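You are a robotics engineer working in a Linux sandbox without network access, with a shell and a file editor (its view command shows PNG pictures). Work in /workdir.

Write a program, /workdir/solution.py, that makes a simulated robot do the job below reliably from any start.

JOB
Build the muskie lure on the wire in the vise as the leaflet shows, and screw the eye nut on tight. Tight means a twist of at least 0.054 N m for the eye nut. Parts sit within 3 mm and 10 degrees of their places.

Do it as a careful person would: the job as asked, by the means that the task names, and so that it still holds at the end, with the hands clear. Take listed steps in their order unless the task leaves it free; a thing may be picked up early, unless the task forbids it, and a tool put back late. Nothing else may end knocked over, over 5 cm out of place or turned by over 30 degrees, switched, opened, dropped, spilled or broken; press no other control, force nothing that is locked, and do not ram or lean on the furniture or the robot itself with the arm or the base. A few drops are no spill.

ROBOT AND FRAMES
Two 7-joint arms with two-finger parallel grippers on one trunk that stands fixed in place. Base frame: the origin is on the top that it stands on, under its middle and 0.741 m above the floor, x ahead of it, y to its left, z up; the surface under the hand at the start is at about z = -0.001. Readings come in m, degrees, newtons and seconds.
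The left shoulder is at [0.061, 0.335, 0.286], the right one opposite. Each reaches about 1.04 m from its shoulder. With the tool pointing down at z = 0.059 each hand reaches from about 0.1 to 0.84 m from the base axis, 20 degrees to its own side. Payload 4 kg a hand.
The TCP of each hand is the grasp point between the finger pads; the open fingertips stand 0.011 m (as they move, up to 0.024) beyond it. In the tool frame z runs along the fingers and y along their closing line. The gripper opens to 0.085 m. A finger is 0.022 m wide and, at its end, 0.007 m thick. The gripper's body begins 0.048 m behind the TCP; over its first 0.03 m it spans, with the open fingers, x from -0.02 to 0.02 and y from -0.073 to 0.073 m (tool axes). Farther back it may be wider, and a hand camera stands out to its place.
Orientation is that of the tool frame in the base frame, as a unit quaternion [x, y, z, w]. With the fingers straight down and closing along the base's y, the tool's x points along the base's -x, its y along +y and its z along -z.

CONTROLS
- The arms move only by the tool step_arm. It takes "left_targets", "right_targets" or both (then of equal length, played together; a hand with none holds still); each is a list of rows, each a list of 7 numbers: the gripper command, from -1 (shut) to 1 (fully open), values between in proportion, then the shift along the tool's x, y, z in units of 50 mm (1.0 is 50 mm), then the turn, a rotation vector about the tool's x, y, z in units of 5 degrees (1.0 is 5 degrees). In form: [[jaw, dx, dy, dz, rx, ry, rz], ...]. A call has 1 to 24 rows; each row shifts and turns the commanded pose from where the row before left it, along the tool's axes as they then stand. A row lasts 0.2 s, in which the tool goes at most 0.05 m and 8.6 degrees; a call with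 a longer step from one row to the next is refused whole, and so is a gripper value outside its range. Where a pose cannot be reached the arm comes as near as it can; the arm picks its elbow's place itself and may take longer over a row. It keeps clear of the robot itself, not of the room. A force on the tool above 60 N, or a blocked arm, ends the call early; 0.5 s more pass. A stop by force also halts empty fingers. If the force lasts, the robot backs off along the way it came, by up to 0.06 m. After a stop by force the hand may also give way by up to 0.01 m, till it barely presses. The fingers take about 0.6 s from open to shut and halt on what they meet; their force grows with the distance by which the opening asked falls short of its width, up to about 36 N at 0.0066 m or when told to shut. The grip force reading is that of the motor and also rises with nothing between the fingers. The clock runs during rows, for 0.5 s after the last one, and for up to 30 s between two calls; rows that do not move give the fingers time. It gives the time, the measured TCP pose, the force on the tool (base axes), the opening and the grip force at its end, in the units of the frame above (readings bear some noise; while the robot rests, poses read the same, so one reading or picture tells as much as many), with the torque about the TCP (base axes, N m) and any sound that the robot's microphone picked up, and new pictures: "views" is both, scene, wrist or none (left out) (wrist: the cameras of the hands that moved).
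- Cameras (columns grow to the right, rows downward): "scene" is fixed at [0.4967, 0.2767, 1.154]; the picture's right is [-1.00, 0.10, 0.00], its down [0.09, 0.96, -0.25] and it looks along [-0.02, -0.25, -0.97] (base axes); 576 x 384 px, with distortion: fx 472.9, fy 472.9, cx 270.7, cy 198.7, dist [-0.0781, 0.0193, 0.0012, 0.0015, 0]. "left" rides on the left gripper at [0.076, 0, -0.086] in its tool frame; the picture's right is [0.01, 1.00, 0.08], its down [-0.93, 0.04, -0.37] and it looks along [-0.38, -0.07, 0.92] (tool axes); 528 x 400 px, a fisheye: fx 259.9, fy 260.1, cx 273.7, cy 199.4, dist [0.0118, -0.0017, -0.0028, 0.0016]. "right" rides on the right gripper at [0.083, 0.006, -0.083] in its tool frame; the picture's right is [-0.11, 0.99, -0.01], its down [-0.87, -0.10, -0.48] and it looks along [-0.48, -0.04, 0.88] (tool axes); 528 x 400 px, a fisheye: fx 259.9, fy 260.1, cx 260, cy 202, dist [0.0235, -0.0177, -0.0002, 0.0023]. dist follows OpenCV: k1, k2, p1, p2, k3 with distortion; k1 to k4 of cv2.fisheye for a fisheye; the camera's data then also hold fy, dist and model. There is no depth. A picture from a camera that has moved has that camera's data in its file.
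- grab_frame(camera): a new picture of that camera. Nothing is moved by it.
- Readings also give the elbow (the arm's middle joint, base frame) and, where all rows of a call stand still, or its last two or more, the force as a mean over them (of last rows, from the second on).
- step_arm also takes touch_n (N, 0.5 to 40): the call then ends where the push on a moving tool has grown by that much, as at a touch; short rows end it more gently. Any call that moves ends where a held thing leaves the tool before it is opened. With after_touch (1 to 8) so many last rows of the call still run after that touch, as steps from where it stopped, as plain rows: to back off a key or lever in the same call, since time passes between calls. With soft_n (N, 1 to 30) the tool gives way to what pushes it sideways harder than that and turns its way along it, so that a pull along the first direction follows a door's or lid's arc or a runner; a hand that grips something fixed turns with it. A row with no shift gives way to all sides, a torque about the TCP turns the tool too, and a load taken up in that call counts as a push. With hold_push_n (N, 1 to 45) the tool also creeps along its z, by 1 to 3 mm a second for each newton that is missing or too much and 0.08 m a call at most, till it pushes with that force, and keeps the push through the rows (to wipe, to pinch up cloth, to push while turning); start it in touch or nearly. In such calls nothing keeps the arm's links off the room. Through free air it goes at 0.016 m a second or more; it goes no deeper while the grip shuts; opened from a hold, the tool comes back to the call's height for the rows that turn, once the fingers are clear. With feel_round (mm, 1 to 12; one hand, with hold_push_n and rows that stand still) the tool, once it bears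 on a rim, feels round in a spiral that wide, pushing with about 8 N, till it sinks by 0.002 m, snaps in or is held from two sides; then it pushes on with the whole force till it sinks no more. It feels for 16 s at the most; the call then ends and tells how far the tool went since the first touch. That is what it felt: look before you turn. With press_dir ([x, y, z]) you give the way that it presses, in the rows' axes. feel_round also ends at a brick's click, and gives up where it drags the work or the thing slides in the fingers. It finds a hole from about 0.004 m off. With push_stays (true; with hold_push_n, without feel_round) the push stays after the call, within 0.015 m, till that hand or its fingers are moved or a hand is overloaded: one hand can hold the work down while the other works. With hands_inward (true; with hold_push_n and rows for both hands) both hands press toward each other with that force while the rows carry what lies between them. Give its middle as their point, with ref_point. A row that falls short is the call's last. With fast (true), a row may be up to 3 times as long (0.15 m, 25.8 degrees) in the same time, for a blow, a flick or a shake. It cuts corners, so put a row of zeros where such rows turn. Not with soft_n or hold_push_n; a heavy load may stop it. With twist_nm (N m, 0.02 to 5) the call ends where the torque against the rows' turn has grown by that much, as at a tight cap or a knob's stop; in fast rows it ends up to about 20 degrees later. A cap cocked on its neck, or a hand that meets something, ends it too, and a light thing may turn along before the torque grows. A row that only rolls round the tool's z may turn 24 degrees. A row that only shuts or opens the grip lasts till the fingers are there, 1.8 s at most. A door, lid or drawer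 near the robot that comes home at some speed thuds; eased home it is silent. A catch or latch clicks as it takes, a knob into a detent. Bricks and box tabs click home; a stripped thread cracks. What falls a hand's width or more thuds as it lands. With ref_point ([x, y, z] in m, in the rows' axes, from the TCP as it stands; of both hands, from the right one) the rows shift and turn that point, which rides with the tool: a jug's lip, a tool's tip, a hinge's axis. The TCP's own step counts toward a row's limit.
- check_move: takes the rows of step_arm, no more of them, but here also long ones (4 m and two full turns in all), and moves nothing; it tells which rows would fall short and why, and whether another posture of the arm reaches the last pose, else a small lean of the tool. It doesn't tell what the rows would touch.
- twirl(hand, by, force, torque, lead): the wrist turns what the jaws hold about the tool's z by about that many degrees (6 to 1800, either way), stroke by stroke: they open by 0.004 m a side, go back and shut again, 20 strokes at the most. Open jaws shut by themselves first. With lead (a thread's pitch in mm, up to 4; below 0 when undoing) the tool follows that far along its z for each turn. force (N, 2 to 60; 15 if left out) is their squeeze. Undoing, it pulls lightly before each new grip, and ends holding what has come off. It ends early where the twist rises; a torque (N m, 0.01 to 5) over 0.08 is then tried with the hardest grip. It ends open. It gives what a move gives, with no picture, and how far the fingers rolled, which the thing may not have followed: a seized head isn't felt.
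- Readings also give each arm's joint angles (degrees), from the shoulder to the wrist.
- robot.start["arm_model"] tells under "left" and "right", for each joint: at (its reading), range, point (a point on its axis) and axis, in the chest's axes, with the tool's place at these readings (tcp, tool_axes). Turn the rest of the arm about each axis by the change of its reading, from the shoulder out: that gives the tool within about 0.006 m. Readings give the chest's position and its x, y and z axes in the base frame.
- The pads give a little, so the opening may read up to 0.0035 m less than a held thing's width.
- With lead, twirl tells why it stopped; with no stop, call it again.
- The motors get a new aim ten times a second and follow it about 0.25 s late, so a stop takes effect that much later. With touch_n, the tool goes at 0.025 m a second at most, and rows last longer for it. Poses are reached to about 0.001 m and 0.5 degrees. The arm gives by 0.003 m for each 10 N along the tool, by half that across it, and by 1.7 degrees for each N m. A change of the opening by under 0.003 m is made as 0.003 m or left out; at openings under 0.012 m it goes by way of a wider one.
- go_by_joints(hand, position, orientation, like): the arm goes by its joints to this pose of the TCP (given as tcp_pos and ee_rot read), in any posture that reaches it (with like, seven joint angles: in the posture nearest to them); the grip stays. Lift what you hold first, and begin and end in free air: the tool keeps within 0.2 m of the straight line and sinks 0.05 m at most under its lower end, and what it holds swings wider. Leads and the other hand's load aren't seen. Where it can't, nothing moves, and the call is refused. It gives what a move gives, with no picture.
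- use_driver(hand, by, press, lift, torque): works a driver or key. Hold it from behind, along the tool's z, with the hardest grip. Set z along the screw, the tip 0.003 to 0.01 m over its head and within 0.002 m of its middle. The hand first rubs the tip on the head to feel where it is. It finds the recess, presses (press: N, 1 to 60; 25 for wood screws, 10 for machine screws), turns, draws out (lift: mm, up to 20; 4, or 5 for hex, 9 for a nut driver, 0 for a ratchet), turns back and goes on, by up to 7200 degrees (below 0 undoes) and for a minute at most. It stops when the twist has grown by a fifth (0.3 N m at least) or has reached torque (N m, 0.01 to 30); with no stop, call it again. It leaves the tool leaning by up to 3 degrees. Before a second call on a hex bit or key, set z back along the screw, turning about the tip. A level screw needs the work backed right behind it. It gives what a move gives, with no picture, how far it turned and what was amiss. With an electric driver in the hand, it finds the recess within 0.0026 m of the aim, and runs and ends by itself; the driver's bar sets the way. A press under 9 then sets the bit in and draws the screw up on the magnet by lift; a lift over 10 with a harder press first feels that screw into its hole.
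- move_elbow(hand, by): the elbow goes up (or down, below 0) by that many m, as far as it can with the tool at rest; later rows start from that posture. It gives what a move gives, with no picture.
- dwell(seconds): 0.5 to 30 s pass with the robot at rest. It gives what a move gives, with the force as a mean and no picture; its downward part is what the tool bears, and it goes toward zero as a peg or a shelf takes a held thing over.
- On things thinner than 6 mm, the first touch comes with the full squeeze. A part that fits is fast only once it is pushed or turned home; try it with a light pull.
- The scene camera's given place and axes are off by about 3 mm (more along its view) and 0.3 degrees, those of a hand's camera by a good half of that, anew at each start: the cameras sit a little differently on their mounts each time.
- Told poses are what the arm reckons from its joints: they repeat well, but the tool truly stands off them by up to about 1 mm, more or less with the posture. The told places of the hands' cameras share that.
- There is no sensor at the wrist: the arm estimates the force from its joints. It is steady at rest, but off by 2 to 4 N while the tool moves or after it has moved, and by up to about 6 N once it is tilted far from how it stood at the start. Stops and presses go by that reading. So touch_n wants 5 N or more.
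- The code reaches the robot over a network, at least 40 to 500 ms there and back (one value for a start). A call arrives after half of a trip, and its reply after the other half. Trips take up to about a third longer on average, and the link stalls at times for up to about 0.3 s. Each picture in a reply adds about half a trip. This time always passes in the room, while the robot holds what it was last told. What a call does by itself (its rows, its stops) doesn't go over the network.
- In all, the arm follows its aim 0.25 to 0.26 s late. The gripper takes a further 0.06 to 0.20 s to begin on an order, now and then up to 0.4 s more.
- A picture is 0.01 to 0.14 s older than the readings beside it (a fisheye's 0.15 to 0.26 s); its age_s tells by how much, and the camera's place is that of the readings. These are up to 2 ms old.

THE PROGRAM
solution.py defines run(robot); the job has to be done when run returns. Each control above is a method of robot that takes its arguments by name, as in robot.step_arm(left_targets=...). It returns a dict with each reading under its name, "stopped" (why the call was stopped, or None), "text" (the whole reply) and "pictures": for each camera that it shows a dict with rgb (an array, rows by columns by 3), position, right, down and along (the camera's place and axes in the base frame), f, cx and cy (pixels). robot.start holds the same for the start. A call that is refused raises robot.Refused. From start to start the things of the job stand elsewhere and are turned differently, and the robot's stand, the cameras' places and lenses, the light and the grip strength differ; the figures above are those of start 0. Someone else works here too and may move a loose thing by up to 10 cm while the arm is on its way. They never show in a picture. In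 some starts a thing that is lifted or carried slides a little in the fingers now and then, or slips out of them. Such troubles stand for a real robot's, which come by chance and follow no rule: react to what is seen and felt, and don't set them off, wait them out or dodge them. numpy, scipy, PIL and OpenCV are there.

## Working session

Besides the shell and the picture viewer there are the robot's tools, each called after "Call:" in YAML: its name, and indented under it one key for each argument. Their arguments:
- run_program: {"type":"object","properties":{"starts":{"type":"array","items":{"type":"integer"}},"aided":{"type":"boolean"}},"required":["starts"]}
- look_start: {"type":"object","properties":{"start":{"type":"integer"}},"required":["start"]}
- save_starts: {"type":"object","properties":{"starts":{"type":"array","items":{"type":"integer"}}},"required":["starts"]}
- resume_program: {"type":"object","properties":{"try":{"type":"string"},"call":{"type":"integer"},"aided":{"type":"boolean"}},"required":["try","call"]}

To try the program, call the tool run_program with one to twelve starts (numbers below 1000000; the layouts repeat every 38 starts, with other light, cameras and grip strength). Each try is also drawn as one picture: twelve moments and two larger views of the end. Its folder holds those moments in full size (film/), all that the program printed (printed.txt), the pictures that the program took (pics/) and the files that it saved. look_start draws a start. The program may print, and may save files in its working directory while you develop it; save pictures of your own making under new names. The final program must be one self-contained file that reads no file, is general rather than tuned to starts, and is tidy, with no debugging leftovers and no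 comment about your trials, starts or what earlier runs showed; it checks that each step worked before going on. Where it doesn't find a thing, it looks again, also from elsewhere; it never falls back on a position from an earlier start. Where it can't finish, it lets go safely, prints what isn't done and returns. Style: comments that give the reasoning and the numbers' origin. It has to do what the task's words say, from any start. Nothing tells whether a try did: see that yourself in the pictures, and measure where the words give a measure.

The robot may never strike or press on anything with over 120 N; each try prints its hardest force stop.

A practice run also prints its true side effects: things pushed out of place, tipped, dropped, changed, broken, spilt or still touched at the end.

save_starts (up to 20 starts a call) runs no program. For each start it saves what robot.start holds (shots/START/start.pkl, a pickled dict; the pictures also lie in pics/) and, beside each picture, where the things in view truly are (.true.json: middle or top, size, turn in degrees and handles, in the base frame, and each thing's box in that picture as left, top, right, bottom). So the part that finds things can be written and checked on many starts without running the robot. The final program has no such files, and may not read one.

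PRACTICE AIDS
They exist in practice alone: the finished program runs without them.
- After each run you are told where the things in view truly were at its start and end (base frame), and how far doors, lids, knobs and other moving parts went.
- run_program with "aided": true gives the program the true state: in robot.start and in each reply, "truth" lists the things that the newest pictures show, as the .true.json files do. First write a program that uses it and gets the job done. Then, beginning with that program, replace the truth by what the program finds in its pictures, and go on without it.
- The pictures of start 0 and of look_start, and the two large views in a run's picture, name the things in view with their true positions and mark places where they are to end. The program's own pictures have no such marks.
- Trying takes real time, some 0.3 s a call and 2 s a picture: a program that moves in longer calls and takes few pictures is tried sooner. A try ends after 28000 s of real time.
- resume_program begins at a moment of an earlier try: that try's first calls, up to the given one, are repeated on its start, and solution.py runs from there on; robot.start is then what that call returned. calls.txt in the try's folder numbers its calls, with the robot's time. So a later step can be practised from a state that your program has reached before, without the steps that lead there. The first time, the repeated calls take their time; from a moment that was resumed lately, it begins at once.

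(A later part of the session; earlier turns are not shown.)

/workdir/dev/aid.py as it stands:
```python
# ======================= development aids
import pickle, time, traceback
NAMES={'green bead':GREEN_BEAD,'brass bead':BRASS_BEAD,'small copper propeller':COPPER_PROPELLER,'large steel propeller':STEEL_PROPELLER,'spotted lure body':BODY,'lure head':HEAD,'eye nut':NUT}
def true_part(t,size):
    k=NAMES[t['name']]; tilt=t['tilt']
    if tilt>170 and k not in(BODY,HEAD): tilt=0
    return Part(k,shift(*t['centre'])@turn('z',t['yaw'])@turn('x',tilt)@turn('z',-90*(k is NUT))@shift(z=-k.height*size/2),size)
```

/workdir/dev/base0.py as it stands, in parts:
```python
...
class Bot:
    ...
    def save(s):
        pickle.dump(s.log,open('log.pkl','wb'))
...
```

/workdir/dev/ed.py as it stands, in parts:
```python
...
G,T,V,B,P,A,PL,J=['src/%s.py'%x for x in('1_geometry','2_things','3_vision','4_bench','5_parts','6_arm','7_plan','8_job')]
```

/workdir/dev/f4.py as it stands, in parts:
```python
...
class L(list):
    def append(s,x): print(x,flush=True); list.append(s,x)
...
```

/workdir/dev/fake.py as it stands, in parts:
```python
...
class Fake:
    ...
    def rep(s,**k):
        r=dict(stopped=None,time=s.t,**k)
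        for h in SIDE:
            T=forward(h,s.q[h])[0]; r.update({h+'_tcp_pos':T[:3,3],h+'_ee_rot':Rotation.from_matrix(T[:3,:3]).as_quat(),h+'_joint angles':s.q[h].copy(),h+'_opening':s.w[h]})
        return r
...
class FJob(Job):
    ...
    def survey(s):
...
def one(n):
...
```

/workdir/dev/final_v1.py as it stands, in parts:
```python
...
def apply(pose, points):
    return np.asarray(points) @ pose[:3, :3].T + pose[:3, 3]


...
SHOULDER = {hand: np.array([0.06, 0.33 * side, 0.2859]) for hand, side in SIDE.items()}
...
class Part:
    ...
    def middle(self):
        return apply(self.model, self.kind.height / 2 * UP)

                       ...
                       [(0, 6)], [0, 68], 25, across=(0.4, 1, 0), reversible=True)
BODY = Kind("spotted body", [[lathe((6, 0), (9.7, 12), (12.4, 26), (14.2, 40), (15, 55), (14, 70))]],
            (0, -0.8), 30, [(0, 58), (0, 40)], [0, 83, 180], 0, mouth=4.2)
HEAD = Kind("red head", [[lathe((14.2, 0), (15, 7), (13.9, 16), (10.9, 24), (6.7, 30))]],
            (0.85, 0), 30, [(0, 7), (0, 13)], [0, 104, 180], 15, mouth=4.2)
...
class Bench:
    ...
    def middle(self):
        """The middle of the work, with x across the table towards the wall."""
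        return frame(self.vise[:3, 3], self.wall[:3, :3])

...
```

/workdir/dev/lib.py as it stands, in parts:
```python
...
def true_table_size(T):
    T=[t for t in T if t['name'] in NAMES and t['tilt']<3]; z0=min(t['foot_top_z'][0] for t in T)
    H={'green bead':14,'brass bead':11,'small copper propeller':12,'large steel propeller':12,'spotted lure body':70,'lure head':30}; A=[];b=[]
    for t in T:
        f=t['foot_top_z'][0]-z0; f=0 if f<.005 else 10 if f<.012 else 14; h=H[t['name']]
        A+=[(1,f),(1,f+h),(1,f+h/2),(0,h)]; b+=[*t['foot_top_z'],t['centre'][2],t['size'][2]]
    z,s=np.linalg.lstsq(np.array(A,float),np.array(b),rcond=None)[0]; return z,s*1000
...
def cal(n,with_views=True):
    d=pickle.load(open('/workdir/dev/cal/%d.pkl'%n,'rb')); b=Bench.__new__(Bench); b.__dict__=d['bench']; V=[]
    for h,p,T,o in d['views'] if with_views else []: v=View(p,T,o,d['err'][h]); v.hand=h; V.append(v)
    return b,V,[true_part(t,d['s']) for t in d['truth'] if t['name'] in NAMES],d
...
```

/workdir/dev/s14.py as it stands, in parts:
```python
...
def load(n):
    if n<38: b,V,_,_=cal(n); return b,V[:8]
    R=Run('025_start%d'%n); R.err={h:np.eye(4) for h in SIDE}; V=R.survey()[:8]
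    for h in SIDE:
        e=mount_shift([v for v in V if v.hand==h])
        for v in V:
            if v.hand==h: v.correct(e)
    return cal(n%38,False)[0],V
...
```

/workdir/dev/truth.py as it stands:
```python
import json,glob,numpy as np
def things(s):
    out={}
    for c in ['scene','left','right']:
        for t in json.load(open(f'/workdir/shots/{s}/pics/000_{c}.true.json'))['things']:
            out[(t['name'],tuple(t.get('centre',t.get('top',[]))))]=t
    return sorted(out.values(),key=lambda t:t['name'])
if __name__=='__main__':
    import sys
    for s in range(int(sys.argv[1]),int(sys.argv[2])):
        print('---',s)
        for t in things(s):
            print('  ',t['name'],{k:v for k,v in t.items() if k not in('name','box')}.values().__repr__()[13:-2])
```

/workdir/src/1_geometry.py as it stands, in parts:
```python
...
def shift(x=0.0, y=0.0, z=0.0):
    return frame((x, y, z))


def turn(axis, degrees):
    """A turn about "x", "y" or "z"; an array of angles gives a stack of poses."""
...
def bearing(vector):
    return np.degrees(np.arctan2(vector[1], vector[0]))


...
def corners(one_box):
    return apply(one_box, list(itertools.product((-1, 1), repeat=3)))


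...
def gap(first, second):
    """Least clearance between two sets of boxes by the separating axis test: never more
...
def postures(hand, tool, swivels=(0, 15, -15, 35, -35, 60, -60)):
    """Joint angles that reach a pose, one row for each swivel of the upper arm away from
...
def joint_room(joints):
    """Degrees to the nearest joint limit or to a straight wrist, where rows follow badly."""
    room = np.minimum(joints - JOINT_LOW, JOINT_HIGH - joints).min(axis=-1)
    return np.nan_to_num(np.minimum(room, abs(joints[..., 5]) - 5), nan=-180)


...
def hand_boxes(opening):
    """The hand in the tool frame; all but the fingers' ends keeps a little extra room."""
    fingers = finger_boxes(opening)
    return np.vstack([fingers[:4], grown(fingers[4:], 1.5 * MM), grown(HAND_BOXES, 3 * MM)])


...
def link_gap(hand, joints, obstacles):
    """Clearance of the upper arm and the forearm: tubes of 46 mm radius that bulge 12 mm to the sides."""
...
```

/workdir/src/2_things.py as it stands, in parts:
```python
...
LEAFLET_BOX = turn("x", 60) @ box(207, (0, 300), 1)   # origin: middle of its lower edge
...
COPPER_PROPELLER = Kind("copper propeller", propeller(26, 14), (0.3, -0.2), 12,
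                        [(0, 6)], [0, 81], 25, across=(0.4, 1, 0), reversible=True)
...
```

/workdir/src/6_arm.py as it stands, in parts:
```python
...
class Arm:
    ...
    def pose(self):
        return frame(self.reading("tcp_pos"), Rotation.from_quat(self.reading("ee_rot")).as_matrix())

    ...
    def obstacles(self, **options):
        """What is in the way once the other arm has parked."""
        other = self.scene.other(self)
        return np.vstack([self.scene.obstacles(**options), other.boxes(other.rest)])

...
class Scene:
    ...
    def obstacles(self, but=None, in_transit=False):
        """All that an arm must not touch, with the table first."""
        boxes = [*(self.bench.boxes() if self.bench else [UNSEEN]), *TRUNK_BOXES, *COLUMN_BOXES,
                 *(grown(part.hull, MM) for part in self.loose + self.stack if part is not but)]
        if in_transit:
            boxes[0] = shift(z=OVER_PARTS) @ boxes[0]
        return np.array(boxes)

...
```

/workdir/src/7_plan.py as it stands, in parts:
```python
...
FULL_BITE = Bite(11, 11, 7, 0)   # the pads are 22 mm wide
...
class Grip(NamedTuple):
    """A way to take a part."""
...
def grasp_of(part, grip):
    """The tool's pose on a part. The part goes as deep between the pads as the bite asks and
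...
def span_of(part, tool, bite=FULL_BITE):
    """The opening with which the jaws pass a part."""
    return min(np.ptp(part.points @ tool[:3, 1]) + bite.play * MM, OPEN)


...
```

```bash
cd /workdir && cat dev/mont.py | head -30; sed -n 170,196p runs/036_start10000/calls.txt; cat dev/fake.py; cat dev/drop.py
```

```text
import cv2,numpy as np,sys
def mont(ims,cols,out,scale=1):
    ims=[cv2.imread(i) if isinstance(i,str) else i for i in ims]
    h=max(i.shape[0] for i in ims); w=max(i.shape[1] for i in ims)
    rows=(len(ims)+cols-1)//cols
    M=np.zeros((rows*h,cols*w,3),np.uint8)
    for k,i in enumerate(ims):
        if i.ndim==2: i=cv2.cvtColor(i,cv2.COLOR_GRAY2BGR)
        M[k//cols*h:k//cols*h+i.shape[0],k%cols*w:k%cols*w+i.shape[1]]=i
    if scale!=1: M=cv2.resize(M,None,fx=scale,fy=scale,interpolation=cv2.INTER_CUBIC if scale>1 else cv2.INTER_AREA)
    cv2.imwrite(out,M)
if __name__=='__main__':
    mont(sys.argv[4:],int(sys.argv[2]),sys.argv[1],float(sys.argv[3]))
170 362.0 s go_by_joints
171 363.1 s step_arm
172 365.8 s go_by_joints
173 368.4 s go_by_joints
174 369.6 s step_arm
175 372.0 s go_by_joints
176 374.9 s go_by_joints
177 377.5 s go_by_joints
178 380.7 s go_by_joints
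179 382.6 s step_arm
180 385.6 s go_by_joints
181 386.7 s step_arm
182 389.1 s go_by_joints
183 390.3 s step_arm
184 422.8 s go_by_joints
185 424.0 s step_arm
186 426.3 s go_by_joints
187 428.4 s go_by_joints
188 429.6 s step_arm
189 432.6 s go_by_joints
190 433.8 s step_arm
191 436.1 s go_by_joints
192 437.3 s step_arm
193 441.0 s go_by_joints
194 444.4 s go_by_joints
195 447.3 s go_by_joints
196 449.5 s go_by_joints
exec(open("/workdir/dev/lib.py").read())
ON=['table']+['vise%d'%i for i in range(6)]+['wire','b0','b1']+['peg']*8+['leaf','stand','wall']+['trunk']*7+['col']*4
class Fake:
    class Refused(Exception): pass
    def __init__(s,n):
        s.start=start(n); s.q={h:np.array(s.start[h+'_joint angles']) for h in SIDE}; s.w={h:0.085 for h in SIDE}; s.t=0; s.job=None; s.warn=[]
    def rep(s,**k):
        r=dict(stopped=None,time=s.t,**k)
        for h in SIDE:
            T=forward(h,s.q[h])[0]; r.update({h+'_tcp_pos':T[:3,3],h+'_ee_rot':Rotation.from_matrix(T[:3,:3]).as_quat(),h+'_joint angles':s.q[h].copy(),h+'_opening':s.w[h]})
        return r
    def to(s,h,T):
        Q=postures(h,T,np.arange(-120,121,2.)); d=np.nan_to_num(norm(Q-s.q[h],axis=1),nan=1e9); k=d.argmin()
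        if d[k]>60 or ((Q[k]<JOINT_LOW)|(Q[k]>JOINT_HIGH)).any(): s.warn.append(('short',h,[f.name for f in traceback.extract_stack() if '8_job' in f.filename][-1:],s.q[h].round()))
        if d[k]<1e8: s.q[h]=Q[k]
        B=lambda h:np.vstack([forward(h,s.q[h])[0]@np.vstack([finger_boxes(s.w[h]),HAND_BOXES]),link_boxes(h,s.q[h])])
        j=s.job; O=np.vstack([j.obstacles(but=j.stack[-1] if len(j.stack)==8 else j.wanted),B('left' if h=='right' else 'right')]); A=B(h)[:-2]
        g=link_gap(h,s.q[h],O[1:])
        if g<-.001: s.warn.append(('link',h,[f.name for f in traceback.extract_stack() if '8_job' in f.filename][-1:],round(g*1e3)))
        if gap(A,O)<-.0005:
            g,a,b=min((gap(A[a:a+1],O[b:b+1]),a,b) for a in range(len(A)) for b in range(len(O))) if len(s.warn)<1 else (0,0,0)
            who=[f.name for f in traceback.extract_stack() if '8_job' in f.filename][-1:]
            if not getattr(s,'quiet',0): s.warn.append(('hit',h,who,round(g*1e3),a,ON[b] if b<len(ON) else b-len(O)))
    def step_arm(s,**k):
        for h in SIDE:
            T=forward(h,s.q[h])[0]
            for r in k.get(h+'_targets',[]):
                T=T@frame(np.array(r[1:4])*.05,Rotation.from_rotvec(np.array(r[4:])*5,degrees=True).as_matrix()); s.to(h,T); s.w[h]=max((r[0]+1)/2*.085,s.job.wanted.width if s.job.wanted else 0); s.t+=.2
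        s.t+=.8; return s.rep()
    def go_by_joints(s,hand,like,**k):
        s.t+=abs(s.q[hand]-like).max()/18+.8; s.q[hand]=np.array(like)
        if s.job.arms[hand].held:
            p=apply(inv(s.job.bench.middle),forward(hand,s.q[hand])[0][:3,3])
            if p[2]>.36 or p[0]<-.17 or p[0]>.33: s.job.out[-1]+='^'
        return s.rep()
    def twirl(s,hand,by,**k):
        for i in range(20): s.to(hand,forward(hand,s.q[hand])[0]@turn('z',by/20))
        s.t+=by/25; s.n=getattr(s,'n',0)+by; r=s.rep(); r['fingers rolled']=by if s.n<800 else 10; r['stopped']='rose to the torque asked for' if s.n>800 else None; return r
class NoView:
    tool=np.eye(4)
    def without(s,p): return s
Arm.view=lambda s,r:NoView()
fitted=lambda v,p,*a:p
def ease(s,goal):
    if s.held is None: goal=shift(z=max(s.scene.wanted.bottom-s.pad_corners[:,2].min()+s.pose[2,3]-goal[2,3],0))@goal; s.scene.robot.quiet=1
    s.move(goal); return False
Arm.ease_to=ease
class FJob(Job):
    wanted=None
    def relocate(s,*a): pass
    def sight_wire(s,v): return s.bench.tip
    def take_aim(s,*a): return s.bench.tip
    def note_if_seated(s,*a): s.stack.append(s.place_of(len(s.stack))); return True
    def find_tip(s,arm,way,tip): arm.move(holding_at(arm.held,tip-.002*UP,way.yaw))
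    def approach(s,p,g): s.wanted=p; return Job.approach(s,p,g)
    def pick(s,part,g):
        k=skew_of(part,grasp_of(part,g))
        s.out.append('%s:%s%d%s%s(%.0f)'%(part.kind.name[:3],g.arm.hand[0].upper(),g.tilt,'k%.0f'%k if k>3 else '','' if g.bite is FULL_BITE and not g.pinch else '[p%d %g %g]'%(g.pinch,*g.bite[:2]),g.cost)); Job.pick(s,part,g); s.robot.quiet=0
    def set_down(s,*a): s.out[-1]+='>'; s.robot.quiet=1; Job.set_down(s,*a); s.robot.quiet=0
    def hover(s,arm):
        way,tip=Job.hover(s,arm); f=way.height-s.place_of(len(s.stack)).pose[2,3]
        s.out[-1]+='f%.0f'%(f*1e3) if f>.04 else ''; return way,tip
    def can_straighten(s,n):
        p=s.stack[n]; s.stack[n]=p.spun(20); g=s.blade_grip(s.stack[n],p)[0]; s.stack[n]=p; s.out.append('S%s'%('%d'%g.tilt if g else '!!'))
    def survey(s):
        for h,a in s.arms.items():
            v=views_of(s.robot.start)[h=='right']; a.camera=inv(v.tool)@v.told
        s.first_look({h:[] for h in SIDE},.16); s.bench,_,P,d=cal(s.n%38,False); s.bench.size=d['s']
        z=d['z']; s.bench.vise[2,3]=z
        for b in s.bench.boards: b[2,3]=z
        for a in s.arms.values(): a.choose_rest()
        s.loose=P
        for p in s.loose: p.pose[2,3]+=max(z-p.bottom,0)
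def one(n):
    r=Fake(n); j=FJob(r); j.n=n; j.out=[]; t=time.time()
    try:
        r.job=j; j.survey()
        try: j.make_room()
        except Trouble as e: j.out.append('!!%s!!'%e)
        j.out.append('|')
        for i,k in enumerate(LURE):
            try: j.put_on(i)
            except Trouble as e:
                j.out.append('!!%s!!'%e); j.stack.append(j.place_of(i)); j.loose=[p for p in j.loose if p is not next((p for p in j.loose[::-1] if p.kind is k),None)]
                for a in j.arms.values(): a.held=None
            if k in PROPELLERS: j.can_straighten(i)
        j.tighten(); j.can_straighten(1); j.can_straighten(6); j.out.append('v%d'%(len(j.look_at_lure(1))+len(j.look_at_lure(6))))
    except Trouble as e:
        j.out.append('!!%s!!'%e); tb=e.__traceback__; names=[]
        while tb.tb_next: tb=tb.tb_next; names.append(tb.tb_frame.f_code.co_name)
        L=tb.tb_frame.f_locals
        if 'clearances' in L: j.out.append(str((names,L['start'].round(),L['goal'].round(),L['clearances'](L['start']),L['clearances'](L['goal']))))
    return '%d %s T%.0f cpu%.0f %s'%(n,' '.join(j.out),r.t,time.time()-t,r.warn[:1] or '')
if __name__=='__main__':
    from multiprocessing import Pool
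    cv2.setNumThreads(1)
    for x in Pool(2).imap(one,[int(a) for a in sys.argv[1:]] or range(38)): print(x,flush=True)
exec(open("/workdir/dev/fake.py").read().split('def one(n)')[0])
def setup(seed):
    g=np.random.default_rng(seed); n=int(g.integers(38)); num=int(g.integers(8)); k=LURE[num]
    r=Fake(n); j=FJob(r); j.n=n; j.out=['']; r.job=j; j.survey(); b=j.bench
    for i in range(num+1): j.loose.remove(next(p for p in j.loose if p.kind is LURE[i]))
    j.stack=[j.place_of(i) for i in range(num)]
    lean=k.rests[int(g.choice(len(k.rests),p=unit(np.array([1,1,.3][:len(k.rests)]) if k is not NUT else np.array([1,.3]))**2/(unit(np.array([1,1,.3][:len(k.rests)]) if k is not NUT else np.array([1,.3]))**2).sum()))]
    while True:
        xy=g.normal(size=2)*g.choice([.04,.1,.2])
        if not -.21<xy[0]<.53: continue
        pl=b.ground(apply(b.middle,(*xy,0))); p=next(resting(k,lean,b.size,pl)); p=p.moved_by(frame(pl)@turn('z',g.uniform(0,360))@frame(-pl))
        if gap((shift(z=.003)@p.hull)[None],j.obstacles()[1:])>0 and b.depth_of(p.points,0)<.001: break
    j.loose.append(p)
    for a in j.arms.values(): r.q[a.hand]=a.rest.astype(float)
    return r,j,num,p,'%d L%d %d:%s lean%d at %s base %s'%(seed,n,num,k.name[:5],lean,(apply(inv(b.vise),pl)*1e3).round().astype(int),pl[:2].round(2))
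def one(seed):
    r,j,num,p,head=setup(seed); t=time.time()
    try: j.put_on(num)
    except Trouble as e: j.out.append('!!%s!!'%e)
    return '%s %s cpu%.0f %s'%(head,' '.join(j.out),time.time()-t,r.warn[:1] or '')
if __name__=='__main__':
    from multiprocessing import Pool
    cv2.setNumThreads(1); a=[int(a) for a in sys.argv[1:]]
    for x in Pool(2).imap(one,range(*a) if len(a)==2 else a): print(x,flush=True)
```

```bash
cd /workdir && python3 -c "
from PIL import Image
ims=[Image.open(f'runs/036_start10000/pics/{n}_right.png') for n in ('177','179','188')]
o=Image.new('RGB',(528*3,400))
for i,m in enumerate(ims): o.paste(m,(528*i,0))
o.save('view/a.png')
import json
for n in ('177','179','188'): print(json.load(open(f'runs/036_start10000/pics/{n}_right.json')))
"
```

```text
{'position': [0.9382, -0.0954, 0.2493], 'right': [0.3931, -0.9192, -0.0255], 'down': [-0.7914, -0.324, -0.5183], 'along': [0.4681, 0.2239, -0.8549], 'f': 278.0, 'cx': 269.0, 'cy': 198.0, 'fy': 278.3, 'dist': [0.0103, 0.0069, -0.0014, 0.0035], 'model': 'fisheye', 'age_s': 0.194}
{'position': [0.9368, -0.0961, 0.1538], 'right': [0.3855, -0.9222, -0.0295], 'down': [-0.7919, -0.3143, -0.5236], 'along': [0.4737, 0.2252, -0.8515], 'f': 278.0, 'cx': 269.0, 'cy': 198.0, 'fy': 278.3, 'dist': [0.0103, 0.0069, -0.0014, 0.0035], 'model': 'fisheye', 'age_s': 0.188}
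{'position': [0.9675, -0.0825, 0.1351], 'right': [0.3888, -0.9209, -0.0296], 'down': [-0.7904, -0.3168, -0.5243], 'along': [0.4735, 0.2272, -0.851], 'f': 278.0, 'cx': 269.0, 'cy': 198.0, 'fy': 278.3, 'dist': [0.0103, 0.0069, -0.0014, 0.0035], 'model': 'fisheye', 'age_s': 0.191}
```

View /workdir/view/a.png

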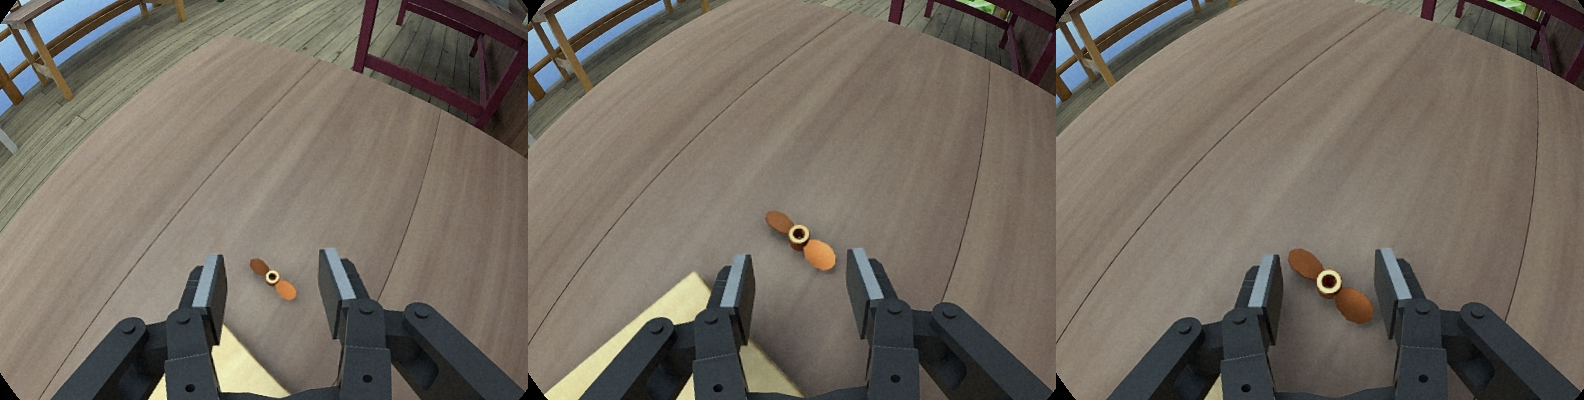

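```bash
cd /workdir/dev && cat lib.py && cat ed.py && cat > v1.py <<'EOF'
exec(open("/workdir/dev/fake.py").read().split('def one(n)')[0])
def mk(n):
    r=Fake(n); j=FJob(r); j.n=n; j.out=['']; r.job=j; j.survey()
    for a in j.arms.values(): r.q[a.hand]=a.rest.astype(float)
    j.readings=r.rep()
    return r,j
r,j=mk(6)
p=next(p for p in j.loose if p.kind is COPPER_PROPELLER); print(p.pose.round(3), bearing(p.pose[:3,0]))
for place,yaw in (((0.999,-0.07),None),((1.009,-0.067),-176)):
    p.pose[:2,3]=place
    if yaw: p.pose[:3,:3]=turn('z',yaw)[:3,:3]
    for arm in j.arms.values():
        O=arm.obstacles(but=p)
        for hd in range(0,360,15):
            row=[]
            for tilt in (44,53,57,61,66,70,75):
                g=Grip(arm,hd,tilt,0,FULL_BITE); G=grasp_of(p,g)
                Q=postures(arm.hand,G); room=joint_room(Q)
                if room.max()<-100: row.append('   ---    '); continue
                lg=max(link_gap(arm.hand,q,O[1:]) for q,ro in zip(Q,room) if ro>-100)
                hand=hand_boxes(span_of(p,G))
                row.append('r%2.0f l%3.0f h%3.0f'%(room.max(),lg*1e3,1e3*gap(shift(z=.0015)@G@hand,O)))
            if any('r' in x for x in row): print(arm.hand,hd,round(bearing(G[:3,2])),row)
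EOF
python3 v1.py
```

```text
import os; os.environ["OMP_NUM_THREADS"]=os.environ["OPENBLAS_NUM_THREADS"]="1"
import glob,pickle,json,sys,time,os
for f in sorted(glob.glob('/workdir/src/[0-9]_*.py')): exec(compile(open(f).read(),f,'exec'))
from mont import mont
from truth import things
import cam as _cam
def tool_of(rep,h): return frame(rep[h+'_tcp_pos'],Rotation.from_quat(rep[h+'_ee_rot']).as_matrix())
def start(s): return pickle.load(open(f'/workdir/shots/{s}/start.pkl','rb'))
def views_of(rep,err=None):
    return [View(rep['pictures'][h],tool_of(rep,h),rep[h+'_opening'],np.eye(4) if err is None else err[h]) for h in SIDE if h in rep.get('pictures',{})]
class SceneView(View):
    def __init__(s,p):
        View.__init__(s,p,np.eye(4),0.08,np.eye(4)); s.c=_cam.Cam(p); s.clear=np.ones(s.rgb.shape[:2],np.float32)
    def project(s,P): return s.c.project(P)
def pic(v,g=0.7):
    im=v.rgb/max(np.percentile(v.rgb,97),1)*0.9
    return (255*np.clip(im,0,1)**g).astype(np.uint8)[...,::-1].copy()
def crop(v,centre,half,Z,marks=(),g=0.7):
    u=np.round(centre).astype(int); M=np.float32([[Z,0,(half-u[0]+.5)*Z-.5],[0,Z,(half-u[1]+.5)*Z-.5]])
    im=cv2.warpAffine(pic(v,g),M,(int(2*half*Z),)*2,flags=cv2.INTER_CUBIC)
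    for px,col in marks:
        for q in px: cv2.circle(im,tuple(((M[:,:2]@q+M[:,2])*16).round().astype(int).tolist()),14,col,-1,cv2.LINE_AA,4)
    return im
def label(im,t): cv2.putText(im,str(t),(3,13),0,0.45,(0,0,0),3); cv2.putText(im,str(t),(3,13),0,0.45,(255,255,255),1); return im
np.set_printoptions(suppress=True,linewidth=160,precision=4)
def oldviews(run,err=None):
    out=[]; last=None
    for t,r in pickle.load(open(glob.glob(f'/workdir/runs/{run}*/log.pkl')[0],'rb')):
        if 'left_tcp_pos' in r: last=r
        for h in SIDE:
            if h in r.get('pictures',{}):
                v=View(r['pictures'][h],tool_of(last,h),last[h+'_opening'],np.eye(4) if err is None else err[h]); v.hand=h; v.truth=r.get('truth'); out.append(v)
    return out
def yaw_of(T): return np.degrees(np.arctan2(T[1,0],T[0,0]))
def draw_bench(v,b):
    im=pic(v)
    for S,T in [(VISE_SHAPE,scaled(b.vise,b.size))]+[(BOARD_SHAPE,scaled(x,b.size)) for x in b.boards]+[(LEAFLET_SHAPE,b.leaflet)]:
        for q in v.outline(S,T)[1]: cv2.circle(im,tuple(q.round().astype(int).tolist()),1,(0,0,255),-1)
    for q in v.project(apply(b.wall,[(0,y,0) for y in np.linspace(-.7,.7,100)])):
        if abs(q).max()<1e4: cv2.circle(im,tuple(q.round().astype(int).tolist()),2,(0,255,0),-1)
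    return im
exec(open('/workdir/dev/aid.py').read())
KIND={k.name:k for k in NAMES.values()}
class Run:
    def __init__(s,name):
        s.dir=glob.glob(f'/workdir/runs/{name}')[0]; s.calls=[]; s.notes=[]
        with open(s.dir+'/log.pkl','rb') as f:
            while True:
                try: t,x=pickle.load(f)
                except EOFError: break
                if t=='call': x['n']=len(s.calls)+1; s.calls.append(x)
                elif t=='start': s.start=x
                elif t=='bench': s.info=x; s.bench=Bench.__new__(Bench); s.bench.__dict__=x['bench']; s.err=x['err']
                else: s.notes.append((len(s.calls),t,x))
    def view(s,c,h=None):
        r=c['reply'] if 'reply' in c else c; h=h or [k for k in r['pictures'] if k in SIDE][0]
        v=View(r['pictures'][h],tool_of(r,h),r[h+'_opening'],s.err[h]); v.hand=h; v.truth=r.get('truth'); v.call=c; return v
    def shots(s,who=''): return [c for c in s.calls if c['reply'].get('pictures') and who in c['who']]
    def survey(s): return [s.view(s.start,h) for h in SIDE]+[s.view(c) for c in s.shots('survey') if 'measure_wire' not in c['who']]
    def show(s,t0,t1):
        for c in s.calls:
            r=c['reply']
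            if t0<=r['time']<=t1:
                h=c['args'].get('hand') or [k for k in SIDE if k+'_targets' in c['args']][0]
                print(c['n'],r['time'],c['who'].split('/')[-1],c['control'][:4],np.array(r[h+'_tcp_pos']),r[h+'_opening'],r[h+'_grip_force'],r[h+'_contact_force'],(r['stopped'] or '')[:60],'PIC' if r.get('pictures') else '')
SURVEYS=sorted([os.path.basename(d) for d in glob.glob('/workdir/runs/02[1-4]_start*')],key=lambda n:int(n.split('start')[1])%38)
def true_table_size(T):
    T=[t for t in T if t['name'] in NAMES and t['tilt']<3]; z0=min(t['foot_top_z'][0] for t in T)
    H={'green bead':14,'brass bead':11,'small copper propeller':12,'large steel propeller':12,'spotted lure body':70,'lure head':30}; A=[];b=[]
    for t in T:
        f=t['foot_top_z'][0]-z0; f=0 if f<.005 else 10 if f<.012 else 14; h=H[t['name']]
        A+=[(1,f),(1,f+h),(1,f+h/2),(0,h)]; b+=[*t['foot_top_z'],t['centre'][2],t['size'][2]]
    z,s=np.linalg.lstsq(np.array(A,float),np.array(b),rcond=None)[0]; return z,s*1000
def pmap(f,xs):
    from multiprocessing import Pool
    cv2.setNumThreads(1)
    with Pool(2) as p: return p.map(f,xs,1)
def cal(n,with_views=True):
    d=pickle.load(open('/workdir/dev/cal/%d.pkl'%n,'rb')); b=Bench.__new__(Bench); b.__dict__=d['bench']; V=[]
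    for h,p,T,o in d['views'] if with_views else []: v=View(p,T,o,d['err'][h]); v.hand=h; V.append(v)
    return b,V,[true_part(t,d['s']) for t in d['truth'] if t['name'] in NAMES],d
def Run2(n):
    R=Run(n); b,_,_,d=cal(int(n.split('start')[1]),False); R.err=d['err']; R.bench=b; R.size=d['s']; return R
def survey_data(k):
    """bench, survey views, true parts for a cal layout number or a run name"""
    if isinstance(k,int): return cal(k)[:3]
    R=Run(k); b=R.bench; V=R.survey(); T={}
    for v in V:
        for t in v.truth or []:
            if t['name'] in NAMES: T[t['name'],round(t['centre'][0],2),round(t['centre'][1],2)]=t
    return b,V,[true_part(t,b.size) for t in T.values()]
def runs(*pre): return sorted(os.path.basename(d) for p in pre for d in glob.glob('/workdir/runs/%s_*'%p) if not d.endswith('025_start86'))
def sub(f,a,b,n=1):
    f='/workdir/'+f; s=open(f).read(); assert s.count(a)>=1,(f,a); open(f,'w').write(s.replace(a,b) if n==0 else s.replace(a,b,n))
def between(f,a,b,new):
    f='/workdir/'+f; s=open(f).read(); i=s.index(a); j=s.index(b,i) if b else len(s); open(f,'w').write(s[:i]+new+s[j:])
G,T,V,B,P,A,PL,J=['src/%s.py'%x for x in('1_geometry','2_things','3_vision','4_bench','5_parts','6_arm','7_plan','8_job')]
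[[-0.342  0.94   0.     0.999]
 [-0.94  -0.342  0.    -0.07 ]
 [ 0.     0.     1.    -0.007]
 [ 0.     0.     0.     1.   ]] -110.0
right 285 -5 ['   ---    ', '   ---    ', 'r 6 l-12 h  1', 'r16 l -5 h -7', 'r21 l -4 h-17', 'r23 l -6 h-25', 'r23 l-11 h-24']
right 300 10 ['   ---    ', 'r14 l  2 h  3', 'r 5 l  7 h  1', 'r13 l  8 h -7', 'r24 l  8 h-17', 'r24 l  7 h-25', 'r25 l  3 h-24']
right 315 25 ['   ---    ', 'r17 l -2 h  2', 'r10 l  4 h -0', 'r29 l  6 h -7', 'r27 l  4 h-17', 'r27 l  1 h-25', 'r29 l -7 h-24']
right 330 40 ['   ---    ', '   ---    ', '   ---    ', '   ---    ', 'r11 l-32 h-15', 'r14 l-35 h-22', 'r13 l-45 h-20']
right 0 4 ['   ---    ', '   ---    ', 'r14 l -7 h  1', 'r10 l -2 h -7', 'r10 l -2 h-17', 'r14 l -1 h-25', 'r19 l -4 h-24']
right 15 19 ['   ---    ', 'r 9 l-11 h  2', 'r 8 l -1 h  1', 'r 0 l  1 h -7', 'r19 l  0 h-17', 'r19 l -3 h-25', 'r20 l-10 h-24']
right 30 34 ['   ---    ', '   ---    ', '   ---    ', 'r 9 l-24 h -7', 'r17 l-20 h-17', 'r20 l-23 h-23', 'r19 l-32 h-24']
```

```bash
cd /workdir/dev && cat > v2.py <<'EOF'
exec(open("/workdir/dev/v1.py").read().split('r,j=mk(6)')[0])
r,j=mk(6)
p=next(p for p in j.loose if p.kind is COPPER_PROPELLER)
arm=j.arms['right']; O=arm.obstacles(but=p)
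print(corners(j.bench.leaflet@LEAFLET_BOX).round(3))
p.pose[:2,3]=(1.009,-0.067); p.pose[:3,:3]=np.eye(3)
for hd in (6,9,12,15,18,21):
  for tilt in (53,57,61):
    G=grasp_of(p,Grip(arm,hd,tilt,0,FULL_BITE))
    if abs(bearing(G[:3,2]))>90: G=grasp_of(p,Grip(arm,hd+180,tilt,0,FULL_BITE))
    sw=(-15,-12,-9,-6,-3,0,3,6,9,12,15); Q=postures('right',G,sw); room=joint_room(Q).reshape(-1,2).max(1)
    print(hd,tilt,'h%3.0f'%(1e3*gap(shift(z=.0015)@G@hand_boxes(.02),O)),' '.join('%3.0f/%3.0f'%(ro,1e3*link_gap('right',q,O[1:])) if ro>-100 else '   -   ' for q,ro in zip(Q[::2],room)))
q=postures('right',G,(0,))[0]; print(q)
for i in range(1,len(O)):
    try: g=link_gap('right',q,O[i:i+1])
    except Exception: continue
    if g<.03: print(ON[i],g)
EOF
python3 v2.py; cat ../src/4_bench.py | sed -n 1,175p
```

```text
[[ 0.63  -0.274 -0.011]
 [ 0.631 -0.273 -0.01 ]
 [ 0.588 -0.415  0.244]
 [ 0.588 -0.413  0.245]
 [ 0.243 -0.157 -0.011]
 [ 0.243 -0.155 -0.01 ]
 [ 0.2   -0.297  0.244]
 [ 0.2   -0.296  0.245]]
6 53 h  2    -       -       -       -       -       -       -       -       -       -       -   
6 57 h  1    -       -       -     16/-21  16/-10  13/ -5  12/ -2  13/ -1  17/ -4    -       -   
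6 61 h -7    -       -     22/-28  16/-11  11/ -5   7/ -1   4/  2   3/  3   5/  3  11/  0    -   
9 53 h  2    -       -       -       -       -      6/-14   7/-11    -       -       -       -   
9 57 h  1    -       -       -     18/-15  13/ -6  10/ -2   9/ -0  11/  0  15/ -2    -       -   
9 61 h -7    -       -     18/-21  12/ -8   8/ -2   4/  1   1/  3   1/  4   4/  3  10/  1    -   
12 53 h  2    -       -       -       -      8/-20   9/-11  10/ -9  11/-12    -       -       -   
12 57 h  1    -       -       -     14/-12  10/ -4   8/ -1   8/  1  10/  1  14/ -1    -       -   
12 61 h -7    -       -     14/-18   8/ -6   4/ -1  -0/  2  -2/  3   1/  4   5/  3  11/  1    -   
15 53 h  2    -       -       -       -      9/-18  10/-10  11/ -8  12/-11    -       -       -   
15 57 h  1    -       -       -     12/-11   8/ -3   7/ -1   8/  0  11/  0  15/ -2    -       -   
15 61 h -7    -       -     10/-18   5/ -5   0/ -0  -3/  2  -0/  3   3/  3   8/  2  13/ -1    -   
18 53 h  2    -       -       -       -      9/-19  10/-11  11/-10  11/-13    -       -       -   
18 57 h  1    -       -       -     11/-12   7/ -4   7/ -1   9/ -0  13/ -1  18/ -4    -       -   
18 61 h -7    -       -      8/-19   2/ -6  -2/ -0  -1/  2   3/  2   7/  2  11/  0  17/ -3    -   
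21 53 h  2    -       -       -       -       -      7/-14   9/-13  10/-22    -       -       -   
21 57 h  1    -       -       -     11/-15   8/ -5   9/ -2  12/ -2  16/ -3  21/ -7    -       -   
21 61 h -7    -       -      6/-23   1/ -7  -0/ -1   3/  1   7/  1  11/ -0  15/ -2  20/ -6    -   
[ 13.2696  87.7982   0.3855  28.2098 -65.5892   7.6441  68.83  ]
leaf 0.0005959773142220279


# ---------------------------------------------------------------- finding the fixed things

# Edges of an open pad that stand out against the room, in tool millimetres: the far side, the
# tip and its near corner. They are the pad's 22 x 7 mm, less its rounding.
PAD_EDGES = np.array([[(-10.5, 42.6, -24), (-10.5, 42.6, 5)], [(-6, 42.6, 11), (7, 42.6, 11)],
                      [(10.5, 44, 8.5), (10.5, 47.5, 8.5)], [(10.5, 49.6, 8), (10.5, 49.6, 3)]])


def mount_shift(views):
    """How far a camera sits from its told place, from where it sees its own open fingers."""
    view = views[0]
    points, normals = [], []
    for side, edge in itertools.product((1, -1), PAD_EDGES):
        points.append(np.linspace(*(MM * edge * (1, side, 1)), 8))
        pixels = view.project(apply(view.tool, points[-1]))
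        normals += [side * unit(pixels[-1] - pixels[0])[::-1] * (1, -1)] * 8
    points, normals = np.vstack(points), np.array(normals)
    still = np.median([each.rgb for each in views], axis=0)   # the room blurs away, the fingers stay
    axes = np.diag([1, 1, 2]) @ view.axes @ view.tool[:3, :3]   # the error is larger along the view
    best = np.zeros(3)
    for step, count, width in ((0.7, 10, 1.5), (0.25, 6, 1), (0.07, 5, 1)):
        tries = best + MM * step * (np.indices([2 * count + 1] * 3).reshape(3, -1).T - count) @ axes
        pixels = view.project(apply(view.tool, points - tries[:, None]))
        contrast = sample(still, pixels + width * normals) - sample(still, pixels - width * normals)
        best = tries[np.sqrt(norm(contrast, axis=-1)).mean(axis=1).argmax()]
    return frame(best)


class Bench:
    """Where the vise, the peg boards, the leaflet and the wall stand, from views from above."""

    def __init__(self, views):
        self.is_sure = min(self.find_vise(views), self.find_boards(views), self.find_leaflet(views)) > FITS
        self.find_wall(views)
        self.pegs = []

    def find_vise(self, views):
        """Its grey-blue foot has much less red than the wood, as have the arms' own feet."""
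        marks = [(sx * x, sy * y, z, sx * nx, sy * ny) for sx in (-1, 1) for sy in (-1, 1)
                 for x, y, z, nx, ny in [(0.007, 0.03, 0.006, 0, -1), (0.018, 0.03, 0.006, 0, -1),
                                         (0.029, 0.03, 0.006, 0, -1), (0.035, 0.022, 0.006, -1, 0),
                                         (0.047, 0.012, 0.006, 0, -1), (0.057, 0.005, 0.006, -1, 0)]]
        places, scores, yaws = sweep(views, (-2, 0, 1), marks, (0.5, 0, -0.005), 0.55, 0.004, range(0, 180, 6))
        feet = np.array([(0, 0, 0), *SHOULDER.values()])
        off_robot = norm((places[:, :, None] - feet)[..., :2], axis=-1).min(axis=-1) > 0.1
        rough, _ = best_of(places, scores, yaws, off_robot)
        self.vise, _, share = fit_pose(views, VISE_SHAPE, rough, 1.0, (4, 4, 5, 0, 0, 4, 5))
        return share

    def find_boards(self, views):
        """One lies at each end of the vise, paler than its own shadow or yellower than the table."""
        fits = {1: [], -1: []}
        for mix, size in itertools.product([(1, 1, 0), (0, 2.5, -1.5)], (0.96, 1.04)):
            places, scores, yaws = sweep(views, mix, rectangle_marks(scaled(BOARD_BOX, size)),
                                         self.vise[:3, 3], 0.36, 0.005, range(0, 180, 4))
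            for end in fits:
                rough, _ = best_of(places, scores, yaws, end * apply(inv(self.vise), places)[..., 0] > 0.1)
                fits[end] += [fit_pose(views, BOARD_SHAPE, pose, size, (5, 5, 0, 0, 0, 4, 4), (6, 4, 2))
                              for pose in rough @ turn("z", [0, 90])]
        self.boards, sizes, shares = zip(*(max(each, key=lambda fit: fit[2]) for each in fits.values()))
        self.size = np.mean(sizes)
        return min(shares)

    def find_leaflet(self, views):
        """A white card, so bluer than all round it, that leans back from the vise."""
        found = []
        for size in (0.92, 0.96, 1.0, 1.04, 1.08):
            width, depth, height = size * corners(LEAFLET_BOX).max(axis=0)
            marks = [(t * width, k * depth, k * height, 0, 1 - 2 * k)
                     for t in np.linspace(-0.9, 0.9, 9) for k in (0, 1)]
            marks += 2 * [(s * width, k * depth, k * height, -s, 0) for s in (-1, 1) for k in (0.15, 0.5, 0.85)]
            places, scores, yaws = sweep(views, (-1, 0, 1.6), marks, self.vise[:3, 3], 0.6, 0.008, range(0, 360, 3))
            away = places - self.vise[:3, 3]
            behind = away[..., 1] * np.cos(np.radians(yaws)) > away[..., 0] * np.sin(np.radians(yaws))
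            found.append((*best_of(places, scores, yaws, behind), size))
        pose, _, size = max(found, key=lambda one: one[1])
        pose, size, share = fit_pose(views, LEAFLET_SHAPE, pose, size, (8, 8, 0, 0, 0, 2, 2), (5, 3, 2))
        self.leaflet = scaled(pose, size)
        return share

    def peg(self, views, foot):
        """A peg's box. It is a tall one if a line darker than both its sides shows over a short one's top."""
        line = apply(foot, np.outer(np.linspace(SHORT_PEG + 4, TALL_PEG - 3, 8), MM * UP))
        total, weights = 0, 0
        for view in (view for view in views if self.shows(view, line).all()):
            pixels = view.project(line)
            beside = 2.5 * unit(pixels[-1] - pixels[0])[::-1] * (1, -1)
            tries = pixels + np.linspace(-0.6, 0.6, 5)[:, None, None] * beside
            left, middle, right = (sample(view.tints, tries + k * beside)[..., 2] for k in (-1, 0, 1))
            weight = norm(pixels[-1] - pixels[0]) ** 2
            total += weight * np.median(np.minimum(left, right) - middle, axis=1).max()
            weights += weight
        return foot @ box(1.5, 1.5, (0, TALL_PEG if total >= weights * FAINT / 5 else SHORT_PEG))

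    def find_wall(self, views):
        """The table meets the darker wall behind the leaflet. The vise is bolted on square to it."""
        back = self.vise[:3, 1] * np.sign(self.vise[:3, 1] @ self.leaflet[:3, 1])
        marks = [(0, y, 0, -1, 0) for y in np.linspace(-0.7, 0.7, 60)]
        self.wall, _ = best_of(*sweep(views, (0, 1, 0), marks, self.vise[:3, 3] + 0.57 * back, 0.03, 0.008,
                                      bearing(back) + np.arange(-2, 3)))

    def refine(self, views_by_hand):
        """Fit the vise, the boards and a small turn of each camera to all views together. The turn
        is about the fingertips, where mount_shift has already put things right. Gives the turns."""
        shapes, rough = [VISE_SHAPE, BOARD_SHAPE, BOARD_SHAPE], [self.vise, *self.boards]

        def unpack(values):
            poses = [moved(pose, (x, y, values[0], 0, 0, yaw))
                     for pose, (x, y, yaw) in zip(rough, values[2:11].reshape(3, 3))]
            turns = [moved(np.eye(4), (0, 0, 0, *by)) for by in values[11:].reshape(2, 3)]
            return poses, self.size * (1 + values[1] / 100), dict(zip(views_by_hand, turns))

        def sights_at(values):
            poses, size, turns = unpack(values)
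            return [(view, shape, view.tool @ turns[hand].T @ inv(view.tool) @ scaled(pose, size))
                    for hand, views in views_by_hand.items() for view in views
                    for shape, pose in zip(shapes, poses)]

        values, _ = fit_outlines(sights_at, [4, 3] + [3, 3, 2] * 3 + [0.2] * 6, (4, 3, 2, 2, 2))
        (self.vise, *self.boards), self.size, turns = unpack(values)
        return turns

    def add_details(self, views):
        self.find_leaflet(views)
        self.pegs = [self.peg(views, scaled(board, self.size) @ shift(MM * x, MM * y))
                     for board in self.boards for x, y in PEG_PLACES]

    @property
    def table(self):
        return self.vise[2, 3]

    @property
    def middle(self):
        """The middle of the work, with x across the table towards the wall."""
        return frame(self.vise[:3, 3], self.wall[:3, :3])

    @property
    def tip(self):
        return apply(scaled(self.vise, self.size), WIRE_HEIGHT * MM * UP)

    def ground(self, places, overhang=2 * MM):
        """The points on the table, a board or the vise's foot that lie under `places`."""
        heights = np.full(np.shape(places)[:-1], self.table)
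        for pose, slab in [(self.vise, VISE_TABS), (self.vise, VISE_FOOT), *((b, BOARD_BOX) for b in self.boards)]:
            slab = scaled(pose, self.size) @ slab
            over = abs(apply(inv(grown(slab, overhang)), places)[..., :2]).max(axis=-1) < 1
            heights[over] = corners(slab)[:, 2].max()
        return places * np.array([1, 1, 0]) + heights[..., None] * UP

    def depth_of(self, points, margin):
        """How far the deepest point lies under the ground, with a `margin` taken off each step."""
        return (self.ground(points, -margin) - points)[:, 2].max()

    def is_by_step(self, points):
        return self.ground(points, 3 * MM)[:, 2].max() > self.ground(points, -3 * MM)[:, 2].min()

    def shows(self, view, points):
        """Whether points are in a picture, and behind neither the leaflet nor the robot's posts."""
        screens = np.vstack([[self.leaflet @ LEAFLET_BOX], TRUNK_BOXES[:5], COLUMN_BOXES])
        return view.sees(points) & ~hidden(points, view.eye, grown(screens, 2 * MM))

    def boxes(self):
        """All fixed obstacles, each grown by what its place may be off."""
        vise, boards = scaled(self.vise, self.size), [scaled(board, self.size) for board in self.boards]
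        return np.array([shift(z=self.table) @ box(2000, 2000, (-500, 0)),
                         *(vise @ VISE_BOXES), grown(vise @ WIRE_BOX, MM),
                         *(board @ BOARD_BOX for board in boards),
                         *(grown(peg, MM) for peg in self.pegs),
                         *grown([self.leaflet @ LEAFLET_BOX, self.leaflet @ LEAFLET_STAND], MM),
                         self.wall @ box((-30, 500), 2000, 2000)])
```

```bash
cd /workdir/dev && cat truth.py && cat > v3.py <<'EOF'
exec(open("/workdir/dev/lib.py").read())
S=sorted(int(d) for d in os.listdir('/workdir/shots'))
for L in (6,15,4,11,0,1):
    out=[]
    for s in S:
        if s%38==L:
            T=things(s); T=list(T.values()) if isinstance(T,dict) else T
            z,sz=true_table_size(T); c=[t for t in T if 'copper' in t['name']][0]
            out.append('%d z%.1f s%.3f %s'%(s,z*1e3,sz,np.round(c['centre'][:2],3)))
    print(L,out)
EOF
python3 v3.py
```

```text
import json,glob,numpy as np
def things(s):
    out={}
    for c in ['scene','left','right']:
        for t in json.load(open(f'/workdir/shots/{s}/pics/000_{c}.true.json'))['things']:
            out[(t['name'],tuple(t.get('centre',t.get('top',[]))))]=t
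    return sorted(out.values(),key=lambda t:t['name'])
if __name__=='__main__':
    import sys
    for s in range(int(sys.argv[1]),int(sys.argv[2])):
        print('---',s)
        for t in things(s):
            print('  ',t['name'],{k:v for k,v in t.items() if k not in('name','box')}.values().__repr__()[13:-2])
6 ['6 z-7.2 s1.036 [ 0.999 -0.07 ]', '120 z-7.2 s1.037 [ 0.999 -0.07 ]', '158 z-7.2 s1.036 [ 0.999 -0.07 ]', '196 z-7.2 s1.036 [ 0.999 -0.07 ]']
15 ['15 z-0.3 s0.986 [1.019 0.22 ]', '129 z-0.3 s0.986 [1.019 0.22 ]', '167 z-0.3 s0.986 [1.019 0.22 ]']
4 ['4 z-4.0 s0.940 [ 0.338 -0.16 ]', '118 z-4.0 s0.940 [ 0.338 -0.16 ]', '156 z-4.0 s0.940 [ 0.338 -0.16 ]', '194 z-4.0 s0.940 [ 0.338 -0.16 ]']
11 ['11 z-7.0 s0.996 [0.642 0.083]', '125 z-7.0 s0.996 [0.642 0.083]', '163 z-7.0 s0.996 [0.642 0.083]']
0 ['0 z-0.9 s1.027 [ 0.568 -0.031]', '38 z-0.9 s1.027 [ 0.568 -0.031]', '114 z-0.9 s1.028 [ 0.568 -0.031]', '152 z-0.9 s1.027 [ 0.568 -0.031]', '190 z-0.9 s1.027 [ 0.568 -0.031]']
1 ['1 z-9.2 s1.011 [0.177 0.414]', '39 z-9.2 s1.011 [0.177 0.414]', '115 z-9.2 s1.011 [0.177 0.414]', '153 z-9.2 s1.011 [0.177 0.414]', '191 z-9.2 s1.011 [0.177 0.414]']
```

```bash
cd /workdir/dev
cat aid.py; cat > v4.py <<'EOF'
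exec(open("/workdir/dev/lib.py").read())
import matplotlib; matplotlib.use('Agg')
import matplotlib.pyplot as plt
f,ax=plt.subplots(1,2,figsize=(16,8))
col={'green bead':'g','brass bead':'y','copper propeller':'orange','steel propeller':'gray','spotted body':'k','red head':'r','eye nut':'b'}
for n in range(38):
    b,_,P,d=cal(n,False); M=inv(b.middle)
    for p in P:
        q=apply(M,p.middle); ax[0].plot(q[1],q[0],'.',color=col[p.kind.name]); ax[1].plot(p.middle[1],p.middle[0],'.',color=col[p.kind.name])
    for B in b.boards: q=apply(M,B[:3,3]); ax[0].plot(q[1],q[0],'m+')
    q=apply(M,b.leaflet[:3,3]); ax[0].plot(q[1],q[0],'c+')
    q=apply(M,np.array(list(SHOULDER.values()))); ax[0].plot(q[:,1],q[:,0],'k-',lw=.4)
    ax[1].plot(b.vise[1,3],b.vise[0,3],'m+')
for a in ax: a.set_aspect('equal'); a.grid()
plt.tight_layout(); plt.savefig('/workdir/view/a.png',dpi=75)
EOF
python3 v4.py 2>&1 | tail -3; nproc
```

```text
# ======================= development aids
import pickle, time, traceback
NAMES={'green bead':GREEN_BEAD,'brass bead':BRASS_BEAD,'small copper propeller':COPPER_PROPELLER,'large steel propeller':STEEL_PROPELLER,'spotted lure body':BODY,'lure head':HEAD,'eye nut':NUT}
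def true_part(t,size):
    k=NAMES[t['name']]; tilt=t['tilt']
    if tilt>170 and k not in(BODY,HEAD): tilt=0
    return Part(k,shift(*t['centre'])@turn('z',t['yaw'])@turn('x',tilt)@turn('z',-90*(k is NUT))@shift(z=-k.height*size/2),size)
    import matplotlib; matplotlib.use('Agg')
    ^^^^^^^^^^^^^^^^^
ModuleNotFoundError: No module named 'matplotlib'
2
```

```bash
cd /workdir/dev && cat > v4.py <<'EOF'
exec(open("/workdir/dev/lib.py").read())
col={'green bead':(0,160,0),'brass bead':(0,200,200),'copper propeller':(0,120,255),'steel propeller':(130,130,130),'spotted body':(0,0,0),'red head':(0,0,255),'eye nut':(255,0,0)}
A=np.full((700,800,3),255,np.uint8); Bm=np.full((700,700,3),255,np.uint8)
a=lambda q:(int(400-q[1]*480),int(330-q[0]*480)); c=lambda q:(int(350-q[1]*500),int(600-q[0]*500))
for g in np.arange(-.8,1.21,.1):
    cv2.line(A,a((g,-1)),a((g,1)),(225,)*3); cv2.line(A,a((-1,g)),a((1,g)),(225,)*3); cv2.line(Bm,c((g,-1)),c((g,1)),(225,)*3); cv2.line(Bm,c((-1,g)),c((2,g)),(225,)*3)
for n in range(38):
    b,_,P,d=cal(n,False); M=inv(b.middle)
    for p in P:
        cv2.circle(A,a(apply(M,p.middle)),2,col[p.kind.name],-1); cv2.circle(Bm,c(p.middle),2,col[p.kind.name],-1)
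    for B in b.boards: cv2.drawMarker(A,a(apply(M,B[:3,3])),(255,0,255),0,6)
    cv2.drawMarker(A,a(apply(M,b.leaflet[:3,3])),(255,255,0),0,6)
    q=apply(M,np.array(list(SHOULDER.values()))); cv2.line(A,a(q[0]),a(q[1]),(0,0,0))
    cv2.drawMarker(Bm,c(b.vise[:3,3]),(255,0,255),0,8)
cv2.imwrite('/workdir/view/a.png',np.hstack([A,Bm]))
EOF
python3 v4.py 2>&1 | tail -3
```

```text
(no output)
```

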